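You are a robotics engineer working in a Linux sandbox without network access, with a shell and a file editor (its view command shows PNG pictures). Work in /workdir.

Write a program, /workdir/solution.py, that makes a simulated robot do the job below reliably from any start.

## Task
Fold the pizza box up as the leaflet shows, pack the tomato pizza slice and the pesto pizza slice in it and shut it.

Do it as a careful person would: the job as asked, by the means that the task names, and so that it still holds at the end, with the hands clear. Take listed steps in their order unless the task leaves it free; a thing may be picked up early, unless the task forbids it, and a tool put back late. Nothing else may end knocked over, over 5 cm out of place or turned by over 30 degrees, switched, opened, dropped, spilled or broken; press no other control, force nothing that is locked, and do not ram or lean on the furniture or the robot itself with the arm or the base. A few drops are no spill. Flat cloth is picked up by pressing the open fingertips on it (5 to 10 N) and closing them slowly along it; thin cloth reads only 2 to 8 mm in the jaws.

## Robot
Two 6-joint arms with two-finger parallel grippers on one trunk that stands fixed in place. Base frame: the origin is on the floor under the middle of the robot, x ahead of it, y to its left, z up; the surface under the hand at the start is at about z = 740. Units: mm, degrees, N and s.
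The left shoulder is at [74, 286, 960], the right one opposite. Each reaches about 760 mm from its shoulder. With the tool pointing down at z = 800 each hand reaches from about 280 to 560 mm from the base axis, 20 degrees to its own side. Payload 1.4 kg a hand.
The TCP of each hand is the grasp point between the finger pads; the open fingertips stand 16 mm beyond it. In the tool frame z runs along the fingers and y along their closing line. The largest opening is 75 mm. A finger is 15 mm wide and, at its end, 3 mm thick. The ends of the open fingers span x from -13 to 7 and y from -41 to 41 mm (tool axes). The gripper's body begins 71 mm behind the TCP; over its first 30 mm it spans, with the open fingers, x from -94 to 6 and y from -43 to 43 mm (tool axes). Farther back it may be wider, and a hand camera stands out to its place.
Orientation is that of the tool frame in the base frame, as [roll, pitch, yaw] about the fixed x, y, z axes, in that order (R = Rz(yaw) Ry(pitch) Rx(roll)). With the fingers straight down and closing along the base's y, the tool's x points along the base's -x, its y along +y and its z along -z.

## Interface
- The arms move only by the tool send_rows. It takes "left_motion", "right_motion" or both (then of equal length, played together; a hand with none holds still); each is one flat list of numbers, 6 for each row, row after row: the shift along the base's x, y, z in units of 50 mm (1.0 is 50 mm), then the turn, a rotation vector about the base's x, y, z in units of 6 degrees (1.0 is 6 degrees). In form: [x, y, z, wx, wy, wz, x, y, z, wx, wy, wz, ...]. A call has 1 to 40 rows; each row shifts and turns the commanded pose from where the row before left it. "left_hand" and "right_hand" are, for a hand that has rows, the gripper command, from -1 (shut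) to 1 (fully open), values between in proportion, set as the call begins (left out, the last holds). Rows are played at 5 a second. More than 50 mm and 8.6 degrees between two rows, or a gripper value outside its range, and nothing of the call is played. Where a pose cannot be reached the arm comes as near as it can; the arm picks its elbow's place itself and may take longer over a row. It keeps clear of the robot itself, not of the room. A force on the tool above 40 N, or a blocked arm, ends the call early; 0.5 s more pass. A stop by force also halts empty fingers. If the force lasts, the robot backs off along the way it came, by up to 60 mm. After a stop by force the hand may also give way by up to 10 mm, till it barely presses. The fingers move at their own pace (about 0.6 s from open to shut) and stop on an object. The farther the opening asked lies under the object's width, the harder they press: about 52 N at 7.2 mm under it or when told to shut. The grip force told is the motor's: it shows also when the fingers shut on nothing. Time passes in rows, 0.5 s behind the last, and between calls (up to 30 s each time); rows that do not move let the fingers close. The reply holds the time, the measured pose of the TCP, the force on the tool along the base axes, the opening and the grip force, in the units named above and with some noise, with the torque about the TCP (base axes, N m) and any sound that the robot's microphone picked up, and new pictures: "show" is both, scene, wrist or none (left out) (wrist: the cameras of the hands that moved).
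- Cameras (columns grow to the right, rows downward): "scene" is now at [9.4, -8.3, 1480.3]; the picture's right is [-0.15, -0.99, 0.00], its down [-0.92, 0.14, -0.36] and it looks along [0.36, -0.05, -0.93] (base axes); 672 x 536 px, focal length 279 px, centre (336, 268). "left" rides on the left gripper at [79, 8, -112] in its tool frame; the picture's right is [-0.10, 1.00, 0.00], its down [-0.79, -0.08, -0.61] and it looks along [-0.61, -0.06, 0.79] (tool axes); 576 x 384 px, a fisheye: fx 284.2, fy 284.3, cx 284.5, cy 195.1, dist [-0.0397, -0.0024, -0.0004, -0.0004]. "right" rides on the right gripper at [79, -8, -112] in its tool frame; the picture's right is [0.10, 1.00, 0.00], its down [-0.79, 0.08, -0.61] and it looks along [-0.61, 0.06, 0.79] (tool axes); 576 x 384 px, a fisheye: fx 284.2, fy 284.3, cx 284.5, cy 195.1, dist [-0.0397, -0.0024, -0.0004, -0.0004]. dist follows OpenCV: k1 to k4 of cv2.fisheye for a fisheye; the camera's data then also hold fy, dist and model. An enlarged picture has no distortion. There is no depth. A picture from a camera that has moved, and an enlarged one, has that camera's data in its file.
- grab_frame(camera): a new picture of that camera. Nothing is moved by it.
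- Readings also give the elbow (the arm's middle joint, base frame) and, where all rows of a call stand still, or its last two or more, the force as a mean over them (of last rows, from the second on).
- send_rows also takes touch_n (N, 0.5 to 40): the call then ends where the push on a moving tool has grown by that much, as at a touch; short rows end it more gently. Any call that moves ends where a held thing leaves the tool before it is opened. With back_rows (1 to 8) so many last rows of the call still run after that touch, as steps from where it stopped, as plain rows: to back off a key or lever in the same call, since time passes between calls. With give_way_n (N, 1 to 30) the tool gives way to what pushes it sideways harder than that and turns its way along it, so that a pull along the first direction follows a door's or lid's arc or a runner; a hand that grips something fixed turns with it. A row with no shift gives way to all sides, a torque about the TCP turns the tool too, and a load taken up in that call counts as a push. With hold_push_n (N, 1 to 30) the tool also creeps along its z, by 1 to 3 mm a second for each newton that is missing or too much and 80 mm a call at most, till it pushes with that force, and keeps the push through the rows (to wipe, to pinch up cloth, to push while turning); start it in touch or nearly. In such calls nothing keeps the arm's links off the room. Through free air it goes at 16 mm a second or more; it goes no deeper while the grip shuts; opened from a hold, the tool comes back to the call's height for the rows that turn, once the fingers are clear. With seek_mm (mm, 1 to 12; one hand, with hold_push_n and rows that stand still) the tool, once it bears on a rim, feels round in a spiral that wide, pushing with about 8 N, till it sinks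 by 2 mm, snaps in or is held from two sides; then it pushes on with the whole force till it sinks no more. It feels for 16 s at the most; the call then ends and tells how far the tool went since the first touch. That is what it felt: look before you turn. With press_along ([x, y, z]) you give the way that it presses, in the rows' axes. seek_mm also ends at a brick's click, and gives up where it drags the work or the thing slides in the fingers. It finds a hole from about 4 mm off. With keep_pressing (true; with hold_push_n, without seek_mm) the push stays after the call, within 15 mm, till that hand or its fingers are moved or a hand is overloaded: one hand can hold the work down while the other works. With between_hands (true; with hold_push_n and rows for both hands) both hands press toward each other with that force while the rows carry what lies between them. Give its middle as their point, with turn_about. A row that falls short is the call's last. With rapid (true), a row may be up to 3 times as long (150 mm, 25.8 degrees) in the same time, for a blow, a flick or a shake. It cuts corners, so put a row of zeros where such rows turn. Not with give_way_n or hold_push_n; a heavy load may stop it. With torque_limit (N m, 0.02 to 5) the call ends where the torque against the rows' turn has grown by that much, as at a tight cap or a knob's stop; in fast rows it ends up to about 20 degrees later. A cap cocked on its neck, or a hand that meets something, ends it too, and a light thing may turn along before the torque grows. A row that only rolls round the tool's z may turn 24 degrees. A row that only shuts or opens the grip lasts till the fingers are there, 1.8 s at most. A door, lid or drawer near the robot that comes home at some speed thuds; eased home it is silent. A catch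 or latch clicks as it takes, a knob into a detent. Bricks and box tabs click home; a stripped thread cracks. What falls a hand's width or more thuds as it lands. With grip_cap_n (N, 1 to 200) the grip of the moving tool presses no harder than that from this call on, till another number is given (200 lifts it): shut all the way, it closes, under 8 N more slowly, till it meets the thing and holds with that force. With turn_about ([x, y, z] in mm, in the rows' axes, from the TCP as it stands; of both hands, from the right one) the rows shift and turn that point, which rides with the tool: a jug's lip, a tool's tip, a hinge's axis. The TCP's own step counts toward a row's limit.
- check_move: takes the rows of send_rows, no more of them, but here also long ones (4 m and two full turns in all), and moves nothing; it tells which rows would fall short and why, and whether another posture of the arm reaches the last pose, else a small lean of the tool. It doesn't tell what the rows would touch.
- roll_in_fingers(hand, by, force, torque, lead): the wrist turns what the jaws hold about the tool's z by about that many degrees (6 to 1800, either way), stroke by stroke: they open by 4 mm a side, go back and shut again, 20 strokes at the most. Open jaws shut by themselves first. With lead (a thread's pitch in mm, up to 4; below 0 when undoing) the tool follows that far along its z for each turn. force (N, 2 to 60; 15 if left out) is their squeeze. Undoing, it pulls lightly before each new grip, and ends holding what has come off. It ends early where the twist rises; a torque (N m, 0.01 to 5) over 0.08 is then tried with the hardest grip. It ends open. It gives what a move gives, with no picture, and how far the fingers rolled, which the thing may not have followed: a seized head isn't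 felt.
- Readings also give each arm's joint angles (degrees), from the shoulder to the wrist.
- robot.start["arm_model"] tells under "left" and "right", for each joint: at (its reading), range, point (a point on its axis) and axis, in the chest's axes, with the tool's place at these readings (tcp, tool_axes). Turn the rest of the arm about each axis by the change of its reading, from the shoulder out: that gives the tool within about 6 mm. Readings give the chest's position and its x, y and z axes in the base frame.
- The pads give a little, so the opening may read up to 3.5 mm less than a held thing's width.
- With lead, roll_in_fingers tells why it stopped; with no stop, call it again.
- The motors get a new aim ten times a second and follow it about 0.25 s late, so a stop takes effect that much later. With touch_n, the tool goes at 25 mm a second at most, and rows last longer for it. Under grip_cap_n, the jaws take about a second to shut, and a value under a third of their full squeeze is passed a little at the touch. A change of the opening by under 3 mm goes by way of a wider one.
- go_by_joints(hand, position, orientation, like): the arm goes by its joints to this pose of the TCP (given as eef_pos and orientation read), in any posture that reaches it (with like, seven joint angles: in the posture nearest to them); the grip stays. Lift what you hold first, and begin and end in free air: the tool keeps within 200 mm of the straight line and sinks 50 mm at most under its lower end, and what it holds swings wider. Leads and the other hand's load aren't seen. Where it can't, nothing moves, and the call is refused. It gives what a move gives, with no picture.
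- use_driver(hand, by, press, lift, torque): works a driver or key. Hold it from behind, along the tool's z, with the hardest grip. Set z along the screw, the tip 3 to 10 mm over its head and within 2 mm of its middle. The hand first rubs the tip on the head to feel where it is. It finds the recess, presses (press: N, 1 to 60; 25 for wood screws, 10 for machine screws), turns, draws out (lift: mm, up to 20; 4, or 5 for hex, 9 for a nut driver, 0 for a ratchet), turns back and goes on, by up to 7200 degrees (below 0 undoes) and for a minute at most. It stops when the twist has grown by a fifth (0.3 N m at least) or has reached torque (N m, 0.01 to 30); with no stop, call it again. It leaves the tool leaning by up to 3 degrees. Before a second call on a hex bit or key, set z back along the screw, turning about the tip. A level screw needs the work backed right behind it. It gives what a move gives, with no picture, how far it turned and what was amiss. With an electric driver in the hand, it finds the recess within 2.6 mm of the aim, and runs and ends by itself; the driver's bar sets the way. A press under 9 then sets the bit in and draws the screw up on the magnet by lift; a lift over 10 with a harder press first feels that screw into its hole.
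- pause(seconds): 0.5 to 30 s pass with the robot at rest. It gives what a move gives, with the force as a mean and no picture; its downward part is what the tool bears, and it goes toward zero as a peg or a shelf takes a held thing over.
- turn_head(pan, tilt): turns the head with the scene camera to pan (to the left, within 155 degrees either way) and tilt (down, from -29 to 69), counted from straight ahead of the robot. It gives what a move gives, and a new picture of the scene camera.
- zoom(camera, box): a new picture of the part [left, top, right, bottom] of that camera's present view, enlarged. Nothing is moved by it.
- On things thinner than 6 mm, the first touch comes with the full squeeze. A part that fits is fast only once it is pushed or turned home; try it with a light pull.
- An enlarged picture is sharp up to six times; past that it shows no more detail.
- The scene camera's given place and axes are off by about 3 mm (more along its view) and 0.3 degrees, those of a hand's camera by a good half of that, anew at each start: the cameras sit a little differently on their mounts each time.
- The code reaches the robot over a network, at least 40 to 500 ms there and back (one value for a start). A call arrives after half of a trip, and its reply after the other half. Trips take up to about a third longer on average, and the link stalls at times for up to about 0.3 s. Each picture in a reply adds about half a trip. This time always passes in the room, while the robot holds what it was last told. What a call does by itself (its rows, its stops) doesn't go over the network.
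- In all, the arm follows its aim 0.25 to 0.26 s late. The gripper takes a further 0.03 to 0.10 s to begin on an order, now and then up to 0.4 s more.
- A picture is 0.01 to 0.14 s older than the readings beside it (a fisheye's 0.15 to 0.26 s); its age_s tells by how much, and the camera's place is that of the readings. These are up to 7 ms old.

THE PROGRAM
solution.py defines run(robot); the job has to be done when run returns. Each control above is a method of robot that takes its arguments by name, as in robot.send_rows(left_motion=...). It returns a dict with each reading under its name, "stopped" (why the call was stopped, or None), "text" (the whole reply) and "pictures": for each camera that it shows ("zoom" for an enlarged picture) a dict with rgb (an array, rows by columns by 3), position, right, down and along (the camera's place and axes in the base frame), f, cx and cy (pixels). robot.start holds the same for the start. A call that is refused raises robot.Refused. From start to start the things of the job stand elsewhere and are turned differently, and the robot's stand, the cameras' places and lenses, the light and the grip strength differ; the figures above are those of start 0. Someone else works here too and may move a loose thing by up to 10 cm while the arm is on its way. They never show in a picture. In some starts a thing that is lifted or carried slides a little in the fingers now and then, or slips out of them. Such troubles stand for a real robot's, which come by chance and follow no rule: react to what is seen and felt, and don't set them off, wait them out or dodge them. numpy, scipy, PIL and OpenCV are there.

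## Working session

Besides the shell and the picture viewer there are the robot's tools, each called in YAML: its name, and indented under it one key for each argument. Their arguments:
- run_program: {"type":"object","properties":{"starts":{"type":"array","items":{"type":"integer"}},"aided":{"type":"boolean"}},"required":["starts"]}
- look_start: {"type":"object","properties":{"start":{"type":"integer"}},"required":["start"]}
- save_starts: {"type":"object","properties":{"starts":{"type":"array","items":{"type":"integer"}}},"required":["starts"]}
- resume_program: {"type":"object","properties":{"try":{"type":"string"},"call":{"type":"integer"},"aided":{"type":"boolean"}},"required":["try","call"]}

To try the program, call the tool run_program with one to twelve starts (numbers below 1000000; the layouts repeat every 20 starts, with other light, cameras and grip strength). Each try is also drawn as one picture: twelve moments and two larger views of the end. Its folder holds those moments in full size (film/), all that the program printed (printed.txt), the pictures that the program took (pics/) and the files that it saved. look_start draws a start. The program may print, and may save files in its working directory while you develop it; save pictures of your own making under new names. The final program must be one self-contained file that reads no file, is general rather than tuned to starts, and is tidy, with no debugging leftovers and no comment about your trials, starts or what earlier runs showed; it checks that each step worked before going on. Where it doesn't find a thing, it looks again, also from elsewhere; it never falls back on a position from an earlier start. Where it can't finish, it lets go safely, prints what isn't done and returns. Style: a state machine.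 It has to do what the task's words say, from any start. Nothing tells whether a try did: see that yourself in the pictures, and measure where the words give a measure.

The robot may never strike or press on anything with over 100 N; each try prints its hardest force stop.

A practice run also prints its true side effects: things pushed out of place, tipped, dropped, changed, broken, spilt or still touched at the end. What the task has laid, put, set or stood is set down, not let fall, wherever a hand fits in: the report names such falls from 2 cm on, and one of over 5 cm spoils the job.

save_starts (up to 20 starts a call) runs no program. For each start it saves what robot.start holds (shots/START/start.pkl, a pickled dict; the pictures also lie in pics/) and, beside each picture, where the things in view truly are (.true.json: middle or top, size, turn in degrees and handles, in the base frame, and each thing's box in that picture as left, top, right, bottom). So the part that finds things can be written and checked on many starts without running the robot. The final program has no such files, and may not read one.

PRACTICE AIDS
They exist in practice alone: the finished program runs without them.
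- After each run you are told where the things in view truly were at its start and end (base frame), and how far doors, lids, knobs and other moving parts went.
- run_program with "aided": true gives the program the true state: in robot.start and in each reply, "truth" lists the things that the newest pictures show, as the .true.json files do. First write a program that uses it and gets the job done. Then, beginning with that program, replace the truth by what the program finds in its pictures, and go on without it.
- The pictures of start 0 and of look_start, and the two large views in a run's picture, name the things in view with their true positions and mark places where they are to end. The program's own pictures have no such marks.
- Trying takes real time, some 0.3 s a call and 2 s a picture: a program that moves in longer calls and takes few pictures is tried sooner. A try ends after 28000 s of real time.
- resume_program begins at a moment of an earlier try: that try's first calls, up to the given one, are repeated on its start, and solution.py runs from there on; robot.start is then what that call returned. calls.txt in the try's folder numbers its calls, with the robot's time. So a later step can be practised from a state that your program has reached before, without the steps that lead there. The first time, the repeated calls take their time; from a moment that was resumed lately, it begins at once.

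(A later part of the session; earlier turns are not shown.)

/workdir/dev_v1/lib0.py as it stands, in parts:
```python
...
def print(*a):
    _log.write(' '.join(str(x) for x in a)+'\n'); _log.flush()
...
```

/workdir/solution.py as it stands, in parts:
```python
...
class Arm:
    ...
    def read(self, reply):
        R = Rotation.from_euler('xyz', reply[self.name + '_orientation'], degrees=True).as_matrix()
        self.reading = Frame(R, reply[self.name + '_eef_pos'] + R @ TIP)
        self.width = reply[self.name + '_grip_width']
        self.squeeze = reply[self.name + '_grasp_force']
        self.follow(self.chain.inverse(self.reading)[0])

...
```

```bash
cd /workdir/t; FAIL=0.01 timeout 300 python3 smoke.py 6 7 9 2>&1 | tail -30; cd ..; python3 - <<'E'
import ast,re,collections
s=open('solution.py').read()
t=ast.parse(s)
names=collections.Counter(re.findall(r'[A-Za-z_]\w*',s))
defs=set()
for n in ast.walk(t):
    if isinstance(n,(ast.FunctionDef,ast.ClassDef)): defs.add(n.name)
    if isinstance(n,ast.Name) and isinstance(n.ctx,ast.Store): defs.add(n.id)
    if isinstance(n,ast.Attribute) and isinstance(n.ctx,ast.Store): defs.add(n.attr)
    if isinstance(n,(ast.Import,ast.ImportFrom)):
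        for a in n.names: defs.add(a.asname or a.name)
    if isinstance(n,ast.arg): defs.add(n.arg)
print([d for d in defs if names[d]<2])
print(len(s.splitlines()))
E
sed -n 1,30p solution.py; cat dev/dbg.py | head -80
```

```text
side_walls: the arm stopped: in row 1: force
start 6 calls 475 6s
side_walls: the arm stopped: in row 1: force
side_walls: the arm stopped: in row 1: force
ears: the arm stopped: in row 1: force
front_wall: no place is found for the box where the hands reach
front_wall: no place is found for the box where the hands reach
front_wall: no place is found for the box where the hands reach
front_wall: no place is found for the box where the hands reach
front_wall: no place is found for the box where the hands reach
front_wall: no place is found for the box where the hands reach
front_wall: no place is found for the box where the hands reach
Not done: the front wall is not rolled in with its tabs home; the wings and the flap of the lid are not folded; the back wall is not up; the slices are not both packed; the lid is not shut.
start 7 calls 260 8s
side_walls: the arm stopped: in row 1: force
lid_edges: the arm stopped: in row 1: force
start 9 calls 522 7s
['__doc__', '__call__', '__mul__']
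2050
"""Folds a pizza box from its flat blank, packs two slices in it and shuts it.

Units are mm, degrees and N. The box frame has its origin on the table under the
middle of the box's floor, +y toward the lid and +z up.
"""
import cmath
import copy
import math
import re
from collections import Counter, namedtuple
from contextlib import suppress

import cv2
import numpy as np
from scipy.spatial.transform import Rotation


class Trouble(Exception):
    """A step did not go as planned."""


# --------------------------------------------------------------------------- geometry

X, Y, Z = np.eye(3)
HANDS = ('left', 'right')


def sin(degrees):
    return math.sin(math.radians(degrees))

import pickle, base64, io, time
T0=time.time(); CALLS=open('calltimes.txt','w')
np.set_printoptions(precision=1,suppress=True,linewidth=200)
_log=open('log.txt','w')
def log(*a):
    _log.write(' '.join(str(x) for x in a)+'\n'); _log.flush()
TN={'right side':'side+','left side':'side-','right front ear':'front ear+','left front ear':'front ear-','right back ear':'back ear+','left back ear':'back ear-','front wall':'front','wall top':'top','inner wall':'inner','back wall':'back','lid':'lid','right lid wing':'wing+','left lid wing':'wing-','lid flap':'flap'}
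SH=lambda n:n.replace('front ear','fe').replace('back ear','be')
def truth(r): return {t['name'].replace('pizza box ','').replace('pizza box','box'):t for t in r.get('truth',[])}
def tangles(r): return {TN[n]:t['now'] for n,t in truth(r).items() if n in TN}
def tstr(r,only=None):
    b=truth(r).get('box')
    return ('T(%d,%d,%d,%d,%d) '%(*b['centre'][:2],b['centre'][2]-741,b['yaw'],b['tilt']) if b else 'T ')+' '.join('%s=%d'%(SH(n),round(a)) for n,a in sorted(tangles(r).items()) if abs(a)>1.5 and (not only or any(o in n for o in only)))
def bstr(B,only=None): return 'B(%.0f,%.0f,%.1f) '%tuple(B.x[:3])+' '.join('%s=%d'%(SH(n),round(B.angle(n))) for n in sorted(CREASES) if abs(B.angle(n))>1.5 and (not only or any(o in n for o in only)))
class Spy:
    """counts calls, logs notes"""
    def __init__(s,robot,n=0): s.r=robot; s.start=robot.start; s.Refused=robot.Refused; s.n=n
    def __getattr__(s,name):
        def call(**k):
            t=time.time(); r=getattr(s.r,name)(**k); s.n+=1; CALLS.write('%d %s at %.1f took %.1f sim %.1f pics %d\n'%(s.n,name,t-T0,time.time()-t,r.get('time_s',0),len(r.get('pictures') or {}))); CALLS.flush()
            if name!='check_move':
              for l in r['text'].split('\n'):
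                if not l.startswith(('time_s','left_','right_','chest','head pan','left joints allow','right joints allow','stops so far')) and name!='zoom': log('  NOTE',s.n,l[:200])
            return r
        return call
def overlay(B,name,pic,fit=None):
    im=cv2.resize(pic.data['rgb'],None,fx=2,fy=2,interpolation=cv2.INTER_CUBIC); x=B.x if fit is None else fit.x
    idx,own,al,asd,fac,ont=B.outline(name,pic,x)
    if len(idx):
      pts=B.linearise(name,pic,x,idx,own,np.zeros(2))[2]; u=pic.project(B.camera(name,pic,x)[0].inverse()(pts))
      good=set(fit.index[fit.agree]) if fit else set()
      for i,p,o in zip(idx,u,ont): cv2.circle(im,(int(p[0]*2+1),int(p[1]*2+1)),2,(0,0,255) if i in good else (255,0,0) if o else (255,0,255),-1)
    return im
def save(job,tag):
    r=job.robot; job.robot=None; rep=job.__dict__.pop('reply',None); job.__dict__.pop('picture',None)
    pickle.dump((r.n,freeze(job)),open('cp_%s.pkl'%tag,'wb')); job.robot=r; job.reply=rep; log('== checkpoint',tag,'call',r.n)
def freeze(o):
    if isinstance(o,(Frame,Pose)): return ('@',type(o).__name__,[freeze(v) for v in o])
    if isinstance(o,np.ndarray): return ('#',o.tolist())
    if isinstance(o,np.generic): return o.item()
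    if isinstance(o,dict): return {k:freeze(v) for k,v in o.items()}
    if isinstance(o,list): return [freeze(v) for v in o]
    if isinstance(o,tuple) and hasattr(o,'_fields'): return ('@',type(o).__name__,[freeze(v) for v in o])
    if hasattr(o,'__dict__') and type(o).__name__ in globals(): return ('$',type(o).__name__,freeze(o.__dict__))
    return o
def thaw(o):
    if isinstance(o,tuple) and o and isinstance(o[0],str):
        if o[0]=='@': return globals()[o[1]](*[thaw(v) for v in o[2]])
        if o[0]=='#': return np.array(o[1])
        if o[0]=='$':
            c=globals()[o[1]]; r=c.__new__(c); r.__dict__.update(thaw(o[2])); return r
    if isinstance(o,dict): return {k:thaw(v) for k,v in o.items()}
    if isinstance(o,list): return [thaw(v) for v in o]
    return o
def restore(robot):
    n,st=pickle.loads(base64.b64decode(CHECKPOINT)); job=thaw(st); job.robot=Spy(robot,n); job.belief.arms=job.arms; job.reply=robot.start
    return job
```

```bash
cd /workdir/t; timeout 300 python3 smoke.py 7 2>&1 | tail -4; cd ..; cat src/g_places.py; ls -d runs/*start{7,27,47,67}
```

```text
start 7 calls 497 8s
# --------------------------------------------------------------------------- placing the box for a step

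HANDY = (345, 100, 0)
SPOTS = sorted((flat(HANDY[0] + x, HANDY[1] + y, HANDY[2] + yaw) for x in range(-75, 121, 15)
                for y in range(-100, 201, 20) for yaw in range(-40, 41, 10)), key=lambda f: apart(f, flat(*HANDY)))
GOOD, FAIR = 7, 3
SLEWS = [swing(vec(81.5 * side, 83.2, 0), Z, angle * side) for angle in np.linspace(5, 23, GOOD) for side in (1, -1)]


class Planner(Body):
    """Picks the hand and its posture for a step, and moves the box to where the step is easy.

    A role maps each option, a tuple that begins with a hand, to its poses in the box frame.
    Options are listed from the most to the least liked.
    """

    def ease(self, hand, pose, parts=slice(None)):
        """Room to spare at a pose, in degrees of joint travel or the like of it."""
        chain = self.belief.chain(hand)
        q, ease = chain.inverse(pose)
        if ease < 0:
            return ease
        if self.room.hits(Frame(pose.R, pose.t)(HAND[parts])):
            return -5
        if pose.push is not None:
            angles, distance = chain.give(q, pose)
            q = q + angles
            ease = min(ease, chain.margin(q), (MOST_GIVE + 25 - distance) / 5)
        return min(ease, (off_platform(self.arms[hand].chain.forward(q)[0]) - self.caution) / 2)

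    def choose(self, box, role, least=-99):
        """The most liked option that is easy with the box at a place, or else the easiest."""
        best = least, None
        for option, poses in role.items():
            ease = GOOD
            for pose in poses:
                ease = min(ease, self.ease(option[0], placed(box, pose)))
                if ease <= best[0]:
                    break
            else:
                best = ease, option
            if best[0] >= GOOD:
                break
        return best

    def berth(self, box, edges):
        """The ease of a place for a step in which the box may slew round a back corner."""
        return next((i // 2 for i, slew in enumerate(SLEWS) if self.room.hits((box * slew)(edges))), GOOD)

    def best_spot(self, roles, slews=False):
        """The place for the box that best serves some roles, and their ease there."""
        box, edges = self.belief.box, self.belief.edges()[::4]
        touching, best, worth = self.room.hits(box(edges)), (-3, box), -5
        for spot in SPOTS:
            bar = worth + apart(spot, flat(*HANDY)) / 60
            if bar >= GOOD:
                break
            spot = Frame(spot.R, spot.t + Z * box.t[2])
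            ease = min(self.berth(spot, edges) if slews else GOOD, (self.room.margin(spot) - 80) / 6)
            if ease <= bar or self.room.hits(spot(edges)):
                continue
            for role in roles:
                if ease > bar:
                    ease = min(ease, self.choose(spot, role, bar)[0])
            if ease > bar and all(self.room.hits(between(box, spot, share)(edges)) <= touching
                                  for share in (0.2, 0.4, 0.6, 0.8)):
                best, worth = (ease, spot), worth + ease - bar
        return best

    def walls(self):
        return [sign for sign, name in ((-1, 'side-'), (1, 'side+')) if self.belief.angle(name) > 70]

    def empty(self):
        return True

    def arrange(self, *roles, leeway=50, slews=False):
        """Moves the box if need be, parks the idle hand and returns an option for each role."""
        for attempt in range(5):
            box = self.belief.box
            eases, options = zip(*(self.choose(box, role) for role in roles))
            eases += (self.berth(box, self.belief.edges()[::4]) if slews else GOOD,)
            content = min(eases) >= FAIR and (not self.walls() or apart(box, flat(*HANDY)) < leeway)
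            ease, spot = (FAIR, box) if content else self.best_spot(roles, slews)
            if min(eases) >= max(0, min(FAIR, ease - 1) - attempt) and (apart(box, spot) < leeway or attempt > 1):
                self.park(*set(HANDS) - {option[0] for option in options})
                return options if len(roles) > 1 else options[0]
            if ease < 0:
                break
            self.shift_box(spot)
        raise Trouble('no place is found for the box where the hands reach')

    def shift_box(self, goal):
        """Slides the box, held by a side wall or, while it is empty, by pressing on its floor."""
        box = self.belief.box
        grips = {(hand, x, yaw, lean): Pose(down(yaw, lean), vec(81.5 * x, -25, 25))
                 for lean in (0, 15, -15) for hand in HANDS for x in self.walls() for yaw in (90, -90)}
        if self.empty():
            grips.update({(hand, 0, yaw, lean): Pose(down(yaw, lean), vec(0, 20, 3 + 6 * abs(sin(lean))))
                          for lean in (0, 15, -15) for hand in HANDS for yaw in (90, -90)})
            grips.update({(hand, 0, yaw, 0): Pose(down(yaw), vec(0, 20, 3)) for hand in HANDS for yaw in (0, 180)})
        for share in (1, 0.6, 0.3):
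            end = between(box, goal, share)
            ease, option = self.choose(box, {option: [raised(pose, 50), pose, placed(box.inverse() * end, pose)]
                                             for option, pose in grips.items()})
            if ease >= FAIR:
                break
        if ease < 0:
            raise Trouble('the box is out of reach')
        (hand, wall, *_), pose = option, grips[option]
        self.park(*set(HANDS) - {hand})
        self.approach(hand, raised(pose, 50), 36 if wall else OPEN)
        (self.carry if wall else self.drag)(hand, pose, self.belief.box, end)
        self.belief.x[:3] = *end.t[:2], self.belief.x[2] + bearing(*(self.belief.box.R.T @ end.R)[:2, 0])
        self.belief.loosen(PLACE, [12, 12, 4, 0])
        self.look(hand, self.rise(hand))

    def carry(self, hand, pose, box, end):
        self.do(hand, box, raised(pose, 25), pose, step=12)
        self.do(hand, box, pose, width=0, still=2)
        self.do(hand, HOME, *(placed(between(box, end, share), pose) for share in (0.25, 0.5, 0.75, 1)),
                step=10, angle=3)
        self.do(hand, end, pose, width=26, still=1)

    def drag(self, hand, pose, box, end, press=16):
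        self.press_down(hand, box, pose, press)
        goal = placed(end, pose)
        push = unit(goal.t - box(pose.t)) * press * 0.45 - Z * press
        self.do(hand, HOME, *(placed(between(box, end, share), pose)._replace(push=push)
                              for share in (0.2, 0.4, 0.6, 0.8, 1)), step=8, angle=2)
        aim = goal.t
        for _ in range(3):
            miss = (goal.t - self.here(hand).t) * (1, 1, 0)
            if np.linalg.norm(miss) < 5:
                break
            aim = aim + miss
            self.do(hand, HOME, Pose(goal.R, aim, push), step=8)
        self.do(hand, HOME, self.here(hand)._replace(push=-Z * press), step=8)

runs/067_start7
runs/068_start7
runs/070_start7
runs/071_start7
runs/072_start7
runs/073_start7
runs/074_start7
runs/076_start7
runs/078_start27
runs/079_start27
runs/080_start47
runs/100_start47
runs/101_start67
```

run_program:
  starts: [1000,1001,1002,1003,1004,1005,1006,1007,1008,1009,1010,1011]

```text
start 1000: the program ran to its end; ended at 1521 s after 558 calls; force stops 1, the hardest at 40 N; side effects: none; picture: runs/107_start1000/film.png
truly, at the start (base frame, mm): pizza box middle [280.0, 36.0, 741.0], turned 28.0 degrees; tomato pizza slice middle [363.0, -205.0, 763.0], turned 177.0 degrees; pizza box inside top [280.0, 37.0, 743.0], turned 28.0 degrees; pesto pizza slice middle [352.0, -305.0, 763.0], turned 170.0 degrees; pizza box right lid wing middle [265.0, 262.0, 741.0], turned to 0.0 degrees (shut 90.0, open 0.0); serving board middle [357.0, -255.0, 746.0], turned 174.0 degrees; pizza box lid flap middle [141.0, 302.0, 741.0], turned to 0.0 degrees (shut 90.0, open 0.0); pizza box lid middle [185.0, 218.0, 741.0], turned to 0.0 degrees (shut 90.0, open 0.0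); pizza box right back ear middle [320.0, 175.0, 741.0], turned to 0.0 degrees (shut 90.0, open 0.0); pizza box left front ear middle [241.0, -104.0, 741.0], turned to 0.0 degrees (shut 90.0, open 0.0); pizza box inner wall middle [349.0, -96.0, 741.0], turned to 0.0 degrees (shut 90.0, open 0.0); pizza box wall top middle [339.0, -77.0, 741.0], turned to 0.0 degrees (shut 90.0, open 0.0); pizza box front wall middle [329.0, -57.0, 741.0], turned to -0.0 degrees (shut 90.0, open 0.0); pizza box back wall middle [232.0, 129.0, 741.0], turned to -0.0 degrees (shut 90.0, open 0.0); pizza box left side middle [192.0, -11.0, 741.0], turned to 0.0 degrees (shut 90.0, open 0.0); leaflet middle [624.0, 216.0, 873.0], turned -89.0 degrees
truly, at the end (base frame, mm): pizza box middle [353.0, 93.0, 741.0], turned -1.0 degrees; tomato pizza slice middle [321.0, 93.0, 754.0], turned -93.0 degrees; pizza box inside top [353.0, 95.0, 743.0], turned -1.0 degrees; pesto pizza slice middle [391.0, 91.0, 754.0], turned -92.0 degrees; serving board middle [357.0, -255.0, 746.0], turned 174.0 degrees; slim beaker middle [400.0, -790.0, 796.0], turned -90.0 degrees; pizza box left back ear middle [294.0, 178.0, 760.0], turned to 89.2 degrees (shut 90.0, open 0.0); pizza box back wall middle [355.0, 181.0, 760.0], turned to 87.0 degrees (shut 90.0, open 0.0); beaker ring middle [257.0, -839.0, 748.0], turned -82.0 degrees; pizza box right back ear middle [415.0, 175.0, 760.0], turned to 89.2 degrees (shut 90.0, open 0.0)
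truly, parts that move: pizza box right lid wing turns from 90 (shut) to 0 (open) degrees: 0 at the start, 0 to 161.9 on the way, 95.3 at the end; pizza box lid flap turns from 90 (shut) to 0 (open) degrees: 0 at the start, 0 to 117.9 on the way, 84.1 at the end; pizza box lid turns from 90 (shut) to 0 (open) degrees: 0 at the start, -0.6 to 95.3 on the way, 95.3 at the end; pizza box right back ear turns from 90 (shut) to 0 (open) degrees: 0 at the start, -32.1 to 139 on the way, 89.2 at the end; pizza box left front ear turns from 90 (shut) to 0 (open) degrees: 0 at the start, -27.9 to 149.3 on the way, 89.5 at the end; pizza box inner wall turns from 90 (shut) to 0 (open) degrees: 0 at the start, -1.3 to 110.1 on the way, 97.7 at the end; pizza box wall top turns from 90 (shut) to 0 (open) degrees: 0 at the start, 0 to 98.5 on the way, 81.1 at the end; pizza box front wall turns from 90 (shut) to 0 (open) degrees: -0 at the start, -0 to 90.7 on the way, 89.2 at the end
front_wall: the front wall has not stayed rolled in

start 1001: the program ran to its end; ended at 1937 s after 667 calls; force stops 2, the hardest at 40 N; side effects: none; picture: runs/107_start1001/film.png
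truly, at the start (base frame, mm): pizza box middle [470.0, 170.0, 741.0], turned 14.0 degrees; tomato pizza slice middle [509.0, -116.0, 763.0], turned 141.0 degrees; pizza box inside top [469.0, 171.0, 743.0], turned 14.0 degrees; pesto pizza slice middle [442.0, -190.0, 763.0], turned 134.0 degrees; pizza box left side middle [373.0, 146.0, 741.0], turned to 0.0 degrees (shut 90.0, open 0.0); pizza box left back ear middle [348.0, 247.0, 741.0], turned to 0.0 degrees (shut 90.0, open 0.0); pizza box left front ear middle [398.0, 43.0, 741.0], turned to 0.0 degrees (shut 90.0, open 0.0); beaker ring middle [407.0, -739.0, 748.0], turned -82.0 degrees; slim beaker middle [550.0, -690.0, 796.0], turned -90.0 degrees; pizza box back wall middle [445.0, 272.0, 741.0], turned to -0.0 degrees (shut 90.0, open 0.0); pizza box front wall middle [495.0, 67.0, 741.0], turned to -0.0 degrees (shut 90.0, open 0.0); pizza box left lid wing middle [332.0, 350.0, 741.0], turned to 0.0 degrees (shut 90.0, open 0.0); pizza box wall top middle [500.0, 46.0, 741.0], turned to 0.0 degrees (shut 90.0, open 0.0); pizza box inner wall middle [505.0, 25.0, 741.0], turned to 0.0 degrees (shut 90.0, open 0.0); pizza box lid middle [421.0, 369.0, 741.0], turned to 0.0 degrees (shut 90.0, open 0.0); pizza box right side middle [567.0, 193.0, 741.0], turned to 0.0 degrees (shut 90.0, open 0.0)
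truly, at the end (base frame, mm): pizza box middle [392.0, 94.0, 741.0], turned 1.0 degrees; tomato pizza slice middle [358.0, 92.0, 754.0], turned -91.0 degrees; pizza box inside top [392.0, 95.0, 743.0], turned 1.0 degrees; pesto pizza slice middle [429.0, 98.0, 754.0], turned -90.0 degrees; beaker ring middle [407.0, -739.0, 748.0], turned -82.0 degrees; pizza box left back ear middle [331.0, 176.0, 760.0], turned to 89.2 degrees (shut 90.0, open 0.0); slim beaker middle [550.0, -690.0, 796.0], turned -90.0 degrees; pizza box back wall middle [391.0, 182.0, 760.0], turned to 86.2 degrees (shut 90.0, open 0.0); pizza box right back ear middle [451.0, 178.0, 760.0], turned to 89.2 degrees (shut 90.0, open 0.0)
truly, parts that move: pizza box left side turns from 90 (shut) to 0 (open) degrees: 0 at the start, 0 to 156.1 on the way, 89.9 at the end; pizza box left back ear turns from 90 (shut) to 0 (open) degrees: 0 at the start, -64.8 to 148.8 on the way, 89.2 at the end; pizza box left front ear turns from 90 (shut) to 0 (open) degrees: 0 at the start, -64.8 to 150.3 on the way, 89.5 at the end; pizza box back wall turns from 90 (shut) to 0 (open) degrees: -0 at the start, -0.8 to 90.7 on the way, 86.2 at the end; pizza box front wall turns from 90 (shut) to 0 (open) degrees: -0 at the start, -0 to 90.8 on the way, 89.3 at the end; pizza box left lid wing turns from 90 (shut) to 0 (open) degrees: 0 at the start, 0 to 159.4 on the way, 88.8 at the end; pizza box wall top turns from 90 (shut) to 0 (open) degrees: 0 at the start, -0.1 to 98.4 on the way, 80.3 at the end; pizza box inner wall turns from 90 (shut) to 0 (open) degrees: 0 at the start, -1.1 to 110.5 on the way, 98.4 at the end

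start 1002: the program ran to its end; ended at 1363 s after 516 calls; force stops 1, the hardest at 40 N; side effects: none; picture: runs/107_start1002/film.png
truly, at the start (base frame, mm): pizza box middle [384.0, 166.0, 741.0], turned 21.0 degrees; tomato pizza slice middle [326.0, -122.0, 763.0], turned 117.0 degrees; pizza box inside top [383.0, 168.0, 743.0], turned 21.0 degrees; pesto pizza slice middle [234.0, -162.0, 763.0], turned 110.0 degrees; pizza box back wall middle [347.0, 265.0, 741.0], turned to -0.0 degrees (shut 90.0, open 0.0); pizza box left back ear middle [254.0, 229.0, 741.0], turned to 0.0 degrees (shut 90.0, open 0.0); pizza box left side middle [290.0, 131.0, 741.0], turned to 0.0 degrees (shut 90.0, open 0.0); pizza box lid middle [312.0, 358.0, 741.0], turned to 0.0 degrees (shut 90.0, open 0.0); pizza box right back ear middle [441.0, 299.0, 741.0], turned to 0.0 degrees (shut 90.0, open 0.0); pizza box left lid wing middle [226.0, 329.0, 741.0], turned to 0.0 degrees (shut 90.0, open 0.0); pizza box right side middle [478.0, 201.0, 741.0], turned to 0.0 degrees (shut 90.0, open 0.0); pizza box right lid wing middle [396.0, 393.0, 741.0], turned to 0.0 degrees (shut 90.0, open 0.0); pizza box front wall middle [421.0, 67.0, 741.0], turned to -0.0 degrees (shut 90.0, open 0.0); pizza box left front ear middle [327.0, 32.0, 741.0], turned to 0.0 degrees (shut 90.0, open 0.0); pizza box wall top middle [428.0, 47.0, 741.0], turned to 0.0 degrees (shut 90.0, open 0.0); pizza box lid flap middle [278.0, 448.0, 741.0], turned to 0.0 degrees (shut 90.0, open 0.0)
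truly, at the end (base frame, mm): pizza box middle [358.0, 111.0, 741.0], turned 10.0 degrees; tomato pizza slice middle [390.0, 119.0, 754.0], turned 100.0 degrees; pizza box inside top [357.0, 113.0, 743.0], turned 10.0 degrees; pesto pizza slice middle [320.0, 107.0, 754.0], turned 100.0 degrees; slim beaker middle [400.0, -640.0, 796.0], turned -90.0 degrees; beaker ring middle [257.0, -689.0, 748.0], turned -82.0 degrees; spacer tube middle [430.0, -750.0, 790.0], turned -90.0 degrees; pizza box left back ear middle [284.0, 183.0, 760.0], turned to 89.2 degrees (shut 90.0, open 0.0); pizza box back wall middle [342.0, 198.0, 760.0], turned to 86.4 degrees (shut 90.0, open 0.0); pizza box right back ear middle [403.0, 204.0, 760.0], turned to 89.2 degrees (shut 90.0, open 0.0); serving board middle [280.0, -142.0, 746.0], turned 114.0 degrees
truly, parts that move: pizza box back wall turns from 90 (shut) to 0 (open) degrees: -0 at the start, -0.4 to 90.7 on the way, 86.4 at the end; pizza box left back ear turns from 90 (shut) to 0 (open) degrees: 0 at the start, -39 to 147 on the way, 89.2 at the end; pizza box left side turns from 90 (shut) to 0 (open) degrees: 0 at the start, 0 to 148.7 on the way, 89.6 at the end; pizza box lid turns from 90 (shut) to 0 (open) degrees: 0 at the start, -0.5 to 95.9 on the way, 95.9 at the end; pizza box right back ear turns from 90 (shut) to 0 (open) degrees: 0 at the start, -32.6 to 143.7 on the way, 89.2 at the end; pizza box left lid wing turns from 90 (shut) to 0 (open) degrees: 0 at the start, 0 to 159.2 on the way, 90.1 at the end; pizza box right side turns from 90 (shut) to 0 (open) degrees: 0 at the start, 0 to 147.3 on the way, 89.5 at the end; pizza box right lid wing turns from 90 (shut) to 0 (open) degrees: 0 at the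 start, 0 to 148.1 on the way, 87.9 at the end

start 1003: the program ran to its end; ended at 1818 s after 626 calls; force stops 2, the hardest at 40 N; side effects: none; picture: runs/107_start1003/film.png
truly, at the start (base frame, mm): pizza box middle [326.0, 73.0, 741.0], turned 32.0 degrees; tomato pizza slice middle [554.0, -265.0, 763.0], turned 76.0 degrees; pizza box inside top [325.0, 75.0, 743.0], turned 32.0 degrees; pesto pizza slice middle [458.0, -235.0, 763.0], turned 69.0 degrees; pizza box back wall middle [270.0, 162.0, 741.0], turned to -0.0 degrees (shut 90.0, open 0.0); pizza box right side middle [411.0, 126.0, 741.0], turned to 0.0 degrees (shut 90.0, open 0.0); pizza box left side middle [242.0, 20.0, 741.0], turned to 0.0 degrees (shut 90.0, open 0.0); pizza box right back ear middle [355.0, 215.0, 741.0], turned to 0.0 degrees (shut 90.0, open 0.0); pizza box front wall middle [382.0, -16.0, 741.0], turned to -0.0 degrees (shut 90.0, open 0.0); pizza box left back ear middle [186.0, 108.0, 741.0], turned to 0.0 degrees (shut 90.0, open 0.0); pizza box wall top middle [394.0, -35.0, 741.0], turned to 0.0 degrees (shut 90.0, open 0.0); pizza box right front ear middle [467.0, 37.0, 741.0], turned to 0.0 degrees (shut 90.0, open 0.0); pizza box left front ear middle [298.0, -70.0, 741.0], turned to 0.0 degrees (shut 90.0, open 0.0); pizza box inner wall middle [406.0, -53.0, 741.0], turned to 0.0 degrees (shut 90.0, open 0.0); pizza box lid middle [217.0, 247.0, 741.0], turned to 0.0 degrees (shut 90.0, open 0.0); pizza box right lid wing middle [293.0, 297.0, 741.0], turned to 0.0 degrees (shut 90.0, open 0.0)
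truly, at the end (base frame, mm): pizza box middle [349.0, 91.0, 741.0], turned 1.0 degrees; tomato pizza slice middle [317.0, 96.0, 754.0], turned 91.0 degrees; pizza box inside top [349.0, 93.0, 743.0], turned 1.0 degrees; pesto pizza slice middle [458.0, -235.0, 763.0], turned 69.0 degrees; serving board middle [506.0, -250.0, 746.0], turned 73.0 degrees; pizza box lid flap middle [345.0, 338.0, 875.0], turned to 53.1 degrees (shut 90.0, open 0.0); pizza box left lid wing middle [269.0, 266.0, 825.0], turned to 88.3 degrees (shut 90.0, open 0.0); pizza box wall top middle [350.0, 8.0, 779.0], turned to 80.9 degrees (shut 90.0, open 0.0); pizza box front wall middle [350.0, 4.0, 760.0], turned to 89.2 degrees (shut 90.0, open 0.0); pizza box inner wall middle [350.0, 12.0, 761.0], turned to 97.8 degrees (shut 90.0, open 0.0); pizza box lid middle [346.0, 273.0, 813.0], turned to -0.5 degrees (shut 90.0, open 0.0); pizza box left front ear middle [291.0, 7.0, 761.0], turned to 89.4 degrees (shut 90.0, open 0.0); pizza box right lid wing middle [421.0, 268.0, 825.0], turned to 97.7 degrees (shut 90.0, open 0.0); pizza box right side middle [430.0, 92.0, 760.0], turned to 89.5 degrees (shut 90.0, open 0.0); pizza box left back ear middle [287.0, 174.0, 760.0], turned to 87.8 degrees (shut 90.0, open 0.0); pizza box back wall middle [347.0, 193.0, 753.0], turned to 37.2 degrees (shut 90.0, open 0.0)
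truly, parts that move: pizza box back wall turns from 90 (shut) to 0 (open) degrees: -0 at the start, -0.9 to 82.9 on the way, 37.2 at the end; pizza box right side turns from 90 (shut) to 0 (open) degrees: 0 at the start, 0 to 147.9 on the way, 89.5 at the end; pizza box left side turns from 90 (shut) to 0 (open) degrees: 0 at the start, 0 to 141.1 on the way, 88.1 at the end; pizza box right back ear turns from 90 (shut) to 0 (open) degrees: 0 at the start, -27.9 to 145.9 on the way, 87.2 at the end; pizza box front wall turns from 90 (shut) to 0 (open) degrees: -0 at the start, -0.1 to 90.8 on the way, 89.2 at the end; pizza box left back ear turns from 90 (shut) to 0 (open) degrees: 0 at the start, -11.4 to 146.9 on the way, 87.8 at the end; pizza box wall top turns from 90 (shut) to 0 (open) degrees: 0 at the start, 0 to 98.3 on the way, 80.9 at the end; pizza box right front ear turns from 90 (shut) to 0 (open) degrees: 0 at the start, -27.9 to 148.4 on the way, 89.5 at the end
packing: the pesto slice is not where it was
packing: the pesto slice is not where it was
packing: the pesto slice is not where it was
packing: the pesto slice is not where it was
packing: the pesto slice is not where it was
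packing: the pesto slice is not where it was
packing: the pesto slice is not where it was
Not done: the slices are not both packed; the lid is not shut.

start 1004: the program ran to its end; ended at 1497 s after 563 calls; force stops 1, the hardest at 40 N; side effects: none; picture: runs/107_start1004/film.png
truly, at the start (base frame, mm): pizza box middle [445.0, 216.0, 741.0], turned 2.0 degrees; tomato pizza slice middle [338.0, -87.0, 763.0], turned -154.0 degrees; pizza box inside top [444.0, 218.0, 743.0], turned 2.0 degrees; pesto pizza slice middle [377.0, -179.0, 763.0], turned -161.0 degrees; serving board middle [358.0, -133.0, 746.0], turned -157.0 degrees; pizza box left side middle [344.0, 213.0, 741.0], turned to 0.0 degrees (shut 90.0, open 0.0); pizza box left front ear middle [348.0, 107.0, 741.0], turned to 0.0 degrees (shut 90.0, open 0.0); pizza box left back ear middle [342.0, 318.0, 741.0], turned to 0.0 degrees (shut 90.0, open 0.0); pizza box front wall middle [448.0, 111.0, 741.0], turned to -0.0 degrees (shut 90.0, open 0.0); pizza box inner wall middle [449.0, 68.0, 741.0], turned to 0.0 degrees (shut 90.0, open 0.0); pizza box wall top middle [448.0, 89.0, 741.0], turned to 0.0 degrees (shut 90.0, open 0.0); pizza box back wall middle [441.0, 322.0, 741.0], turned to -0.0 degrees (shut 90.0, open 0.0); pizza box left lid wing middle [347.0, 421.0, 741.0], turned to 0.0 degrees (shut 90.0, open 0.0); pizza box right side middle [545.0, 219.0, 741.0], turned to 0.0 degrees (shut 90.0, open 0.0); pizza box right front ear middle [548.0, 114.0, 741.0], turned to 0.0 degrees (shut 90.0, open 0.0); pizza box lid middle [438.0, 422.0, 741.0], turned to 0.0 degrees (shut 90.0, open 0.0)
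truly, at the end (base frame, mm): pizza box middle [340.0, 137.0, 741.0], turned -1.0 degrees; tomato pizza slice middle [306.0, 139.0, 754.0], turned -88.0 degrees; pizza box inside top [340.0, 138.0, 743.0], turned -1.0 degrees; pesto pizza slice middle [376.0, 139.0, 754.0], turned -92.0 degrees; beaker ring middle [307.0, -689.0, 748.0], turned -82.0 degrees; slim beaker middle [450.0, -640.0, 796.0], turned -90.0 degrees; pizza box left back ear middle [281.0, 221.0, 760.0], turned to 89.2 degrees (shut 90.0, open 0.0); pizza box back wall middle [342.0, 224.0, 760.0], turned to 86.2 degrees (shut 90.0, open 0.0); pizza box right back ear middle [401.0, 219.0, 759.0], turned to 89.2 degrees (shut 90.0, open 0.0); spacer tube middle [480.0, -750.0, 790.0], turned -90.0 degrees; pizza box left lid wing middle [263.0, 143.0, 761.0], turned to 89.8 degrees (shut 90.0, open 0.0); pizza box left side middle [259.0, 138.0, 760.0], turned to 90.5 degrees (shut 90.0, open 0.0); pizza box lid middle [340.0, 144.0, 775.0], turned to 96.1 degrees (shut 90.0, open 0.0)
truly, parts that move: pizza box left side turns from 90 (shut) to 0 (open) degrees: 0 at the start, 0 to 143.4 on the way, 90.5 at the end; pizza box left front ear turns from 90 (shut) to 0 (open) degrees: 0 at the start, -21.5 to 149.3 on the way, 89.5 at the end; pizza box left back ear turns from 90 (shut) to 0 (open) degrees: 0 at the start, -21.5 to 148.5 on the way, 89.2 at the end; pizza box front wall turns from 90 (shut) to 0 (open) degrees: -0 at the start, -0.1 to 90.7 on the way, 89.3 at the end; pizza box inner wall turns from 90 (shut) to 0 (open) degrees: 0 at the start, -0.5 to 111.7 on the way, 97.8 at the end; pizza box wall top turns from 90 (shut) to 0 (open) degrees: 0 at the start, 0 to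 98.6 on the way, 81 at the end; pizza box back wall turns from 90 (shut) to 0 (open) degrees: -0 at the start, -0.4 to 90.7 on the way, 86.2 at the end; pizza box left lid wing turns from 90 (shut) to 0 (open) degrees: 0 at the start, 0 to 157.9 on the way, 89.8 at the end

start 1005: the program ran to its end; ended at 1993 s after 733 calls; force stops 0; side effects: none; picture: runs/107_start1005/film.png
truly, at the start (base frame, mm): pizza box middle [324.0, 276.0, 741.0], turned 33.0 degrees; tomato pizza slice middle [334.0, -157.0, 763.0], turned -57.0 degrees; pizza box inside top [323.0, 278.0, 743.0], turned 33.0 degrees; pesto pizza slice middle [421.0, -108.0, 763.0], turned -64.0 degrees; pizza box left side middle [240.0, 221.0, 741.0], turned to 0.0 degrees (shut 90.0, open 0.0); pizza box front wall middle [382.0, 189.0, 741.0], turned to -0.0 degrees (shut 90.0, open 0.0); pizza box left front ear middle [299.0, 133.0, 741.0], turned to 0.0 degrees (shut 90.0, open 0.0); pizza box wall top middle [394.0, 170.0, 741.0], turned to 0.0 degrees (shut 90.0, open 0.0); pizza box back wall middle [266.0, 364.0, 741.0], turned to -0.0 degrees (shut 90.0, open 0.0); pizza box right side middle [407.0, 332.0, 741.0], turned to 0.0 degrees (shut 90.0, open 0.0); pizza box inner wall middle [406.0, 152.0, 741.0], turned to 0.0 degrees (shut 90.0, open 0.0); pizza box left back ear middle [183.0, 309.0, 741.0], turned to 0.0 degrees (shut 90.0, open 0.0); pizza box right front ear middle [465.0, 243.0, 741.0], turned to 0.0 degrees (shut 90.0, open 0.0); pizza box right back ear middle [349.0, 419.0, 741.0], turned to 0.0 degrees (shut 90.0, open 0.0); serving board middle [377.0, -133.0, 746.0], turned -60.0 degrees; pizza box lid middle [211.0, 448.0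, 741.0], turned to 0.0 degrees (shut 90.0, open 0.0)
truly, at the end (base frame, mm): pizza box middle [350.0, 123.0, 741.0], turned -1.0 degrees; tomato pizza slice middle [314.0, 126.0, 754.0], turned 88.0 degrees; pizza box inside top [350.0, 125.0, 743.0], turned -1.0 degrees; pesto pizza slice middle [387.0, 131.0, 754.0], turned 88.0 degrees; slim beaker middle [400.0, -690.0, 796.0], turned -90.0 degrees; beaker ring middle [257.0, -739.0, 748.0], turned -82.0 degrees; pizza box left back ear middle [291.0, 208.0, 760.0], turned to 89.2 degrees (shut 90.0, open 0.0); pizza box back wall middle [351.0, 211.0, 760.0], turned to 87.3 degrees (shut 90.0, open 0.0); spacer tube middle [430.0, -800.0, 790.0], turned -90.0 degrees; pizza box right back ear middle [412.0, 206.0, 760.0], turned to 89.2 degrees (shut 90.0, open 0.0); pizza box left lid wing middle [273.0, 129.0, 761.0], turned to 89.5 degrees (shut 90.0, open 0.0); pizza box left side middle [268.0, 124.0, 760.0], turned to 89.4 degrees (shut 90.0, open 0.0); pizza box lid middle [350.0, 130.0, 775.0], turned to 95.0 degrees (shut 90.0, open 0.0)
truly, parts that move: pizza box left side turns from 90 (shut) to 0 (open) degrees: 0 at the start, 0 to 142.9 on the way, 89.4 at the end; pizza box front wall turns from 90 (shut) to 0 (open) degrees: -0 at the start, -0.1 to 91 on the way, 89.2 at the end; pizza box left front ear turns from 90 (shut) to 0 (open) degrees: 0 at the start, -14.4 to 150.1 on the way, 89.5 at the end; pizza box wall top turns from 90 (shut) to 0 (open) degrees: 0 at the start, 0 to 94.3 on the way, 81.2 at the end; pizza box back wall turns from 90 (shut) to 0 (open) degrees: -0 at the start, -0.6 to 90.7 on the way, 87.3 at the end; pizza box right side turns from 90 (shut) to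 0 (open) degrees: 0 at the start, 0 to 146.8 on the way, 89.4 at the end; pizza box inner wall turns from 90 (shut) to 0 (open) degrees: 0 at the start, -1.3 to 112.6 on the way, 97.6 at the end; pizza box left back ear turns from 90 (shut) to 0 (open) degrees: 0 at the start, -14.7 to 149.3 on the way, 89.2 at the end
front_wall: the front wall has not stayed rolled in
front_wall: the front wall has not stayed rolled in
front_wall: the front wall has not stayed rolled in
front_wall: the front wall has not stayed rolled in

start 1006: the program ran to its end; ended at 1660 s after 553 calls; force stops 1, the hardest at 40 N; side effects: none; picture: runs/107_start1006/film.png
truly, at the start (base frame, mm): pizza box middle [356.0, 120.0, 741.0], turned 1.0 degrees; tomato pizza slice middle [458.0, -245.0, 763.0], turned -113.0 degrees; pizza box inside top [356.0, 122.0, 743.0], turned 1.0 degrees; pesto pizza slice middle [547.0, -290.0, 763.0], turned -120.0 degrees; pizza box left front ear middle [258.0, 13.0, 741.0], turned to 0.0 degrees (shut 90.0, open 0.0); pizza box left side middle [256.0, 119.0, 741.0], turned to 0.0 degrees (shut 90.0, open 0.0); pizza box front wall middle [358.0, 15.0, 741.0], turned to -0.0 degrees (shut 90.0, open 0.0); pizza box wall top middle [358.0, -7.0, 741.0], turned to 0.0 degrees (shut 90.0, open 0.0); slim beaker middle [400.0, -790.0, 796.0], turned -90.0 degrees; pizza box inner wall middle [358.0, -28.0, 741.0], turned to 0.0 degrees (shut 90.0, open 0.0); pizza box left back ear middle [255.0, 223.0, 741.0], turned to 0.0 degrees (shut 90.0, open 0.0); pizza box back wall middle [354.0, 226.0, 741.0], turned to -0.0 degrees (shut 90.0, open 0.0); pizza box right front ear middle [457.0, 16.0, 741.0], turned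 to 0.0 degrees (shut 90.0, open 0.0); pizza box right side middle [456.0, 122.0, 741.0], turned to 0.0 degrees (shut 90.0, open 0.0); beaker ring middle [256.0, -839.0, 748.0], turned -82.0 degrees; pizza box right back ear middle [454.0, 226.0, 741.0], turned to 0.0 degrees (shut 90.0, open 0.0)
truly, at the end (base frame, mm): pizza box middle [351.0, 103.0, 741.0], turned 1.0 degrees; tomato pizza slice middle [316.0, 104.0, 754.0], turned -89.0 degrees; pizza box inside top [351.0, 105.0, 743.0], turned 1.0 degrees; pesto pizza slice middle [389.0, 118.0, 754.0], turned -89.0 degrees; pizza box left back ear middle [290.0, 186.0, 760.0], turned to 89.2 degrees (shut 90.0, open 0.0); slim beaker middle [400.0, -790.0, 796.0], turned -90.0 degrees; pizza box back wall middle [350.0, 191.0, 760.0], turned to 86.9 degrees (shut 90.0, open 0.0); beaker ring middle [256.0, -839.0, 748.0], turned -82.0 degrees; pizza box right back ear middle [411.0, 187.0, 760.0], turned to 89.2 degrees (shut 90.0, open 0.0); serving board middle [503.0, -267.0, 746.0], turned -116.0 degrees
truly, parts that move: pizza box left front ear turns from 90 (shut) to 0 (open) degrees: 0 at the start, -28 to 149 on the way, 89.5 at the end; pizza box left side turns from 90 (shut) to 0 (open) degrees: 0 at the start, 0 to 146 on the way, 89.5 at the end; pizza box front wall turns from 90 (shut) to 0 (open) degrees: -0 at the start, -0.2 to 90.7 on the way, 89.3 at the end; pizza box wall top turns from 90 (shut) to 0 (open) degrees: 0 at the start, 0 to 98.4 on the way, 80.8 at the end; pizza box inner wall turns from 90 (shut) to 0 (open) degrees: 0 at the start, -1.5 to 110.4 on the way, 97.9 at the end; pizza box left back ear turns from 90 (shut) to 0 (open) degrees: 0 at the start, -27.9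 to 148.8 on the way, 89.2 at the end; pizza box back wall turns from 90 (shut) to 0 (open) degrees: -0 at the start, -0.5 to 90.7 on the way, 86.9 at the end; pizza box right front ear turns from 90 (shut) to 0 (open) degrees: 0 at the start, -28 to 147.1 on the way, 89.5 at the end
front_wall: the arm stopped: stopped in row 10 (right hand): the force on the tool passed its limit at 40 N (the readings are from after the stop); the commanded pose is now the measured one

start 1007: the program ran to its end; ended at 1888 s after 697 calls; force stops 1, the hardest at 40 N; side effects: none; picture: runs/107_start1007/film.png
truly, at the start (base frame, mm): pizza box middle [250.0, 49.0, 741.0], turned -23.0 degrees; tomato pizza slice middle [309.0, -332.0, 763.0], turned 17.0 degrees; pizza box inside top [251.0, 51.0, 743.0], turned -23.0 degrees; pesto pizza slice middle [286.0, -235.0, 763.0], turned 10.0 degrees; serving board middle [297.0, -283.0, 746.0], turned 14.0 degrees; pizza box lid flap middle [367.0, 327.0, 741.0], turned to 0.0 degrees (shut 90.0, open 0.0); pizza box left lid wing middle [247.0, 276.0, 741.0], turned to 0.0 degrees (shut 90.0, open 0.0); pizza box lid middle [330.0, 239.0, 741.0], turned to 0.0 degrees (shut 90.0, open 0.0); pizza box right front ear middle [302.0, -87.0, 741.0], turned to 0.0 degrees (shut 90.0, open 0.0); pizza box inner wall middle [193.0, -88.0, 741.0], turned to 0.0 degrees (shut 90.0, open 0.0); pizza box right lid wing middle [415.0, 206.0, 741.0], turned to 0.0 degrees (shut 90.0, open 0.0); pizza box wall top middle [201.0, -68.0, 741.0], turned to 0.0 degrees (shut 90.0, open 0.0); pizza box left back ear middle [199.0, 184.0, 741.0], turned to 0.0 degrees (shut 90.0, open 0.0); pizza box front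 wall middle [210.0, -48.0, 741.0], turned to -0.0 degrees (shut 90.0, open 0.0); pizza box back wall middle [291.0, 146.0, 741.0], turned to -0.0 degrees (shut 90.0, open 0.0); pizza box right side middle [343.0, 11.0, 741.0], turned to 0.0 degrees (shut 90.0, open 0.0)
truly, at the end (base frame, mm): pizza box middle [329.0, 101.0, 741.0], turned 1.0 degrees; tomato pizza slice middle [371.0, 104.0, 754.0], turned 90.0 degrees; pizza box inside top [329.0, 103.0, 743.0], turned 1.0 degrees; pesto pizza slice middle [292.0, 104.0, 754.0], turned 90.0 degrees; serving board middle [298.0, -283.0, 746.0], turned 14.0 degrees; slim beaker middle [400.0, -790.0, 796.0], turned -90.0 degrees; pizza box left back ear middle [267.0, 183.0, 760.0], turned to 89.2 degrees (shut 90.0, open 0.0); pizza box back wall middle [327.0, 189.0, 760.0], turned to 86.3 degrees (shut 90.0, open 0.0); beaker ring middle [257.0, -839.0, 748.0], turned -82.0 degrees; pizza box right back ear middle [388.0, 186.0, 760.0], turned to 89.2 degrees (shut 90.0, open 0.0)
truly, parts that move: pizza box lid flap turns from 90 (shut) to 0 (open) degrees: 0 at the start, 0 to 118.4 on the way, 83.1 at the end; pizza box left lid wing turns from 90 (shut) to 0 (open) degrees: 0 at the start, 0 to 161.5 on the way, 90.5 at the end; pizza box lid turns from 90 (shut) to 0 (open) degrees: 0 at the start, -0.7 to 96 on the way, 96 at the end; pizza box right front ear turns from 90 (shut) to 0 (open) degrees: 0 at the start, -24.7 to 149 on the way, 89.4 at the end; pizza box inner wall turns from 90 (shut) to 0 (open) degrees: 0 at the start, -1.4 to 110.9 on the way, 97.4 at the end; pizza box right lid wing turns from 90 (shut) to 0 (open) degrees: 0 at the start, 0 to 160.2 on the way, 94.2 at the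 end; pizza box wall top turns from 90 (shut) to 0 (open) degrees: 0 at the start, 0 to 98.1 on the way, 81.5 at the end; pizza box left back ear turns from 90 (shut) to 0 (open) degrees: 0 at the start, -42.6 to 148.8 on the way, 89.2 at the end

start 1008: the program ran to its end; ended at 1616 s after 583 calls; force stops 0; side effects: none; picture: runs/107_start1008/film.png
truly, at the start (base frame, mm): pizza box middle [290.0, 194.0, 741.0], turned 49.0 degrees; tomato pizza slice middle [433.0, -151.0, 763.0], turned -104.0 degrees; pizza box inside top [289.0, 195.0, 743.0], turned 49.0 degrees; pesto pizza slice middle [529.0, -180.0, 763.0], turned -111.0 degrees; pizza box front wall middle [369.0, 124.0, 741.0], turned to -0.0 degrees (shut 90.0, open 0.0); pizza box wall top middle [386.0, 110.0, 741.0], turned to 0.0 degrees (shut 90.0, open 0.0); pizza box right front ear middle [436.0, 199.0, 741.0], turned to 0.0 degrees (shut 90.0, open 0.0); pizza box right side middle [356.0, 269.0, 741.0], turned to 0.0 degrees (shut 90.0, open 0.0); pizza box inner wall middle [402.0, 96.0, 741.0], turned to 0.0 degrees (shut 90.0, open 0.0); slim beaker middle [400.0, -690.0, 796.0], turned -90.0 degrees; pizza box left front ear middle [304.0, 49.0, 741.0], turned to 0.0 degrees (shut 90.0, open 0.0); pizza box left side middle [224.0, 118.0, 741.0], turned to 0.0 degrees (shut 90.0, open 0.0); pizza box back wall middle [211.0, 263.0, 741.0], turned to -0.0 degrees (shut 90.0, open 0.0); pizza box right back ear middle [277.0, 338.0, 741.0], turned to 0.0 degrees (shut 90.0, open 0.0); pizza box left back ear middle [146.0, 188.0, 741.0], turned to 0.0 degrees (shut 90.0, open 0.0); beaker ring middle [257.0, -739.0, 748.0], turned -82.0 degrees
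truly, at the end (base frame, mm): pizza box middle [355.0, 103.0, 741.0], turned 2.0 degrees; tomato pizza slice middle [319.0, 102.0, 754.0], turned -88.0 degrees; pizza box inside top [355.0, 105.0, 743.0], turned 2.0 degrees; pesto pizza slice middle [392.0, 109.0, 754.0], turned -88.0 degrees; slim beaker middle [400.0, -690.0, 796.0], turned -90.0 degrees; beaker ring middle [257.0, -739.0, 748.0], turned -82.0 degrees; pizza box left back ear middle [292.0, 185.0, 760.0], turned to 89.2 degrees (shut 90.0, open 0.0); pizza box back wall middle [352.0, 191.0, 760.0], turned to 86.7 degrees (shut 90.0, open 0.0); spacer tube middle [430.0, -800.0, 790.0], turned -90.0 degrees; pizza box right back ear middle [413.0, 189.0, 760.0], turned to 89.2 degrees (shut 90.0, open 0.0); leaflet middle [616.0, 362.0, 873.0], turned -84.0 degrees; pizza box left lid wing middle [278.0, 106.0, 761.0], turned to 89.4 degrees (shut 90.0, open 0.0)
truly, parts that move: pizza box front wall turns from 90 (shut) to 0 (open) degrees: -0 at the start, -0.1 to 91 on the way, 89.3 at the end; pizza box wall top turns from 90 (shut) to 0 (open) degrees: 0 at the start, 0 to 98.2 on the way, 81.4 at the end; pizza box right front ear turns from 90 (shut) to 0 (open) degrees: 0 at the start, -21.3 to 149 on the way, 89.4 at the end; pizza box right side turns from 90 (shut) to 0 (open) degrees: 0 at the start, 0 to 143.3 on the way, 89.5 at the end; pizza box inner wall turns from 90 (shut) to 0 (open) degrees: 0 at the start, -1.1 to 110.5 on the way, 97.8 at the end; pizza box left front ear turns from 90 (shut) to 0 (open) degrees: 0 at the start, -17.4 to 149.5 on the way, 89.5 at the end; pizza box left side turns from 90 (shut) to 0 (open) degrees: 0 at the start, 0 to 141.9 on the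 way, 89.5 at the end; pizza box back wall turns from 90 (shut) to 0 (open) degrees: -0 at the start, -0.7 to 90.7 on the way, 86.7 at the end

start 1009: the program ran to its end; ended at 1480 s after 494 calls; force stops 0; side effects: none; picture: runs/107_start1009/film.png
truly, at the start (base frame, mm): pizza box middle [283.0, 131.0, 741.0], turned 10.0 degrees; tomato pizza slice middle [291.0, -133.0, 763.0], turned -141.0 degrees; pizza box inside top [283.0, 132.0, 743.0], turned 10.0 degrees; pesto pizza slice middle [350.0, -214.0, 763.0], turned -148.0 degrees; serving board middle [320.0, -173.0, 746.0], turned -144.0 degrees; pizza box inner wall middle [309.0, -16.0, 741.0], turned to 0.0 degrees (shut 90.0, open 0.0); pizza box wall top middle [305.0, 6.0, 741.0], turned to 0.0 degrees (shut 90.0, open 0.0); pizza box front wall middle [301.0, 27.0, 741.0], turned to -0.0 degrees (shut 90.0, open 0.0); pizza box right side middle [382.0, 148.0, 741.0], turned to 0.0 degrees (shut 90.0, open 0.0); pizza box left front ear middle [203.0, 9.0, 741.0], turned to 0.0 degrees (shut 90.0, open 0.0); pizza box back wall middle [265.0, 235.0, 741.0], turned to -0.0 degrees (shut 90.0, open 0.0); pizza box left side middle [184.0, 114.0, 741.0], turned to 0.0 degrees (shut 90.0, open 0.0); pizza box right back ear middle [364.0, 251.0, 741.0], turned to 0.0 degrees (shut 90.0, open 0.0); pizza box right front ear middle [400.0, 44.0, 741.0], turned to 0.0 degrees (shut 90.0, open 0.0); pizza box left back ear middle [167.0, 217.0, 741.0], turned to 0.0 degrees (shut 90.0, open 0.0); pizza box lid middle [248.0, 333.0, 741.0], turned to 0.0 degrees (shut 90.0, open 0.0)
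truly, at the end (base frame, mm): pizza box middle [364.0, 96.0, 741.0], turned 0.0 degrees; tomato pizza slice middle [323.0, 101.0, 754.0], turned 91.0 degrees; pizza box inside top [364.0, 98.0, 743.0], turned 0.0 degrees; pesto pizza slice middle [401.0, 98.0, 754.0], turned -90.0 degrees; slim beaker middle [400.0, -740.0, 796.0], turned -90.0 degrees; beaker ring middle [257.0, -789.0, 748.0], turned -82.0 degrees; pizza box left back ear middle [303.0, 179.0, 760.0], turned to 89.2 degrees (shut 90.0, open 0.0); pizza box back wall middle [363.0, 184.0, 760.0], turned to 86.5 degrees (shut 90.0, open 0.0); serving board middle [321.0, -173.0, 746.0], turned -144.0 degrees; pizza box right back ear middle [424.0, 180.0, 760.0], turned to 89.2 degrees (shut 90.0, open 0.0); spacer tube middle [430.0, -850.0, 790.0], turned -90.0 degrees
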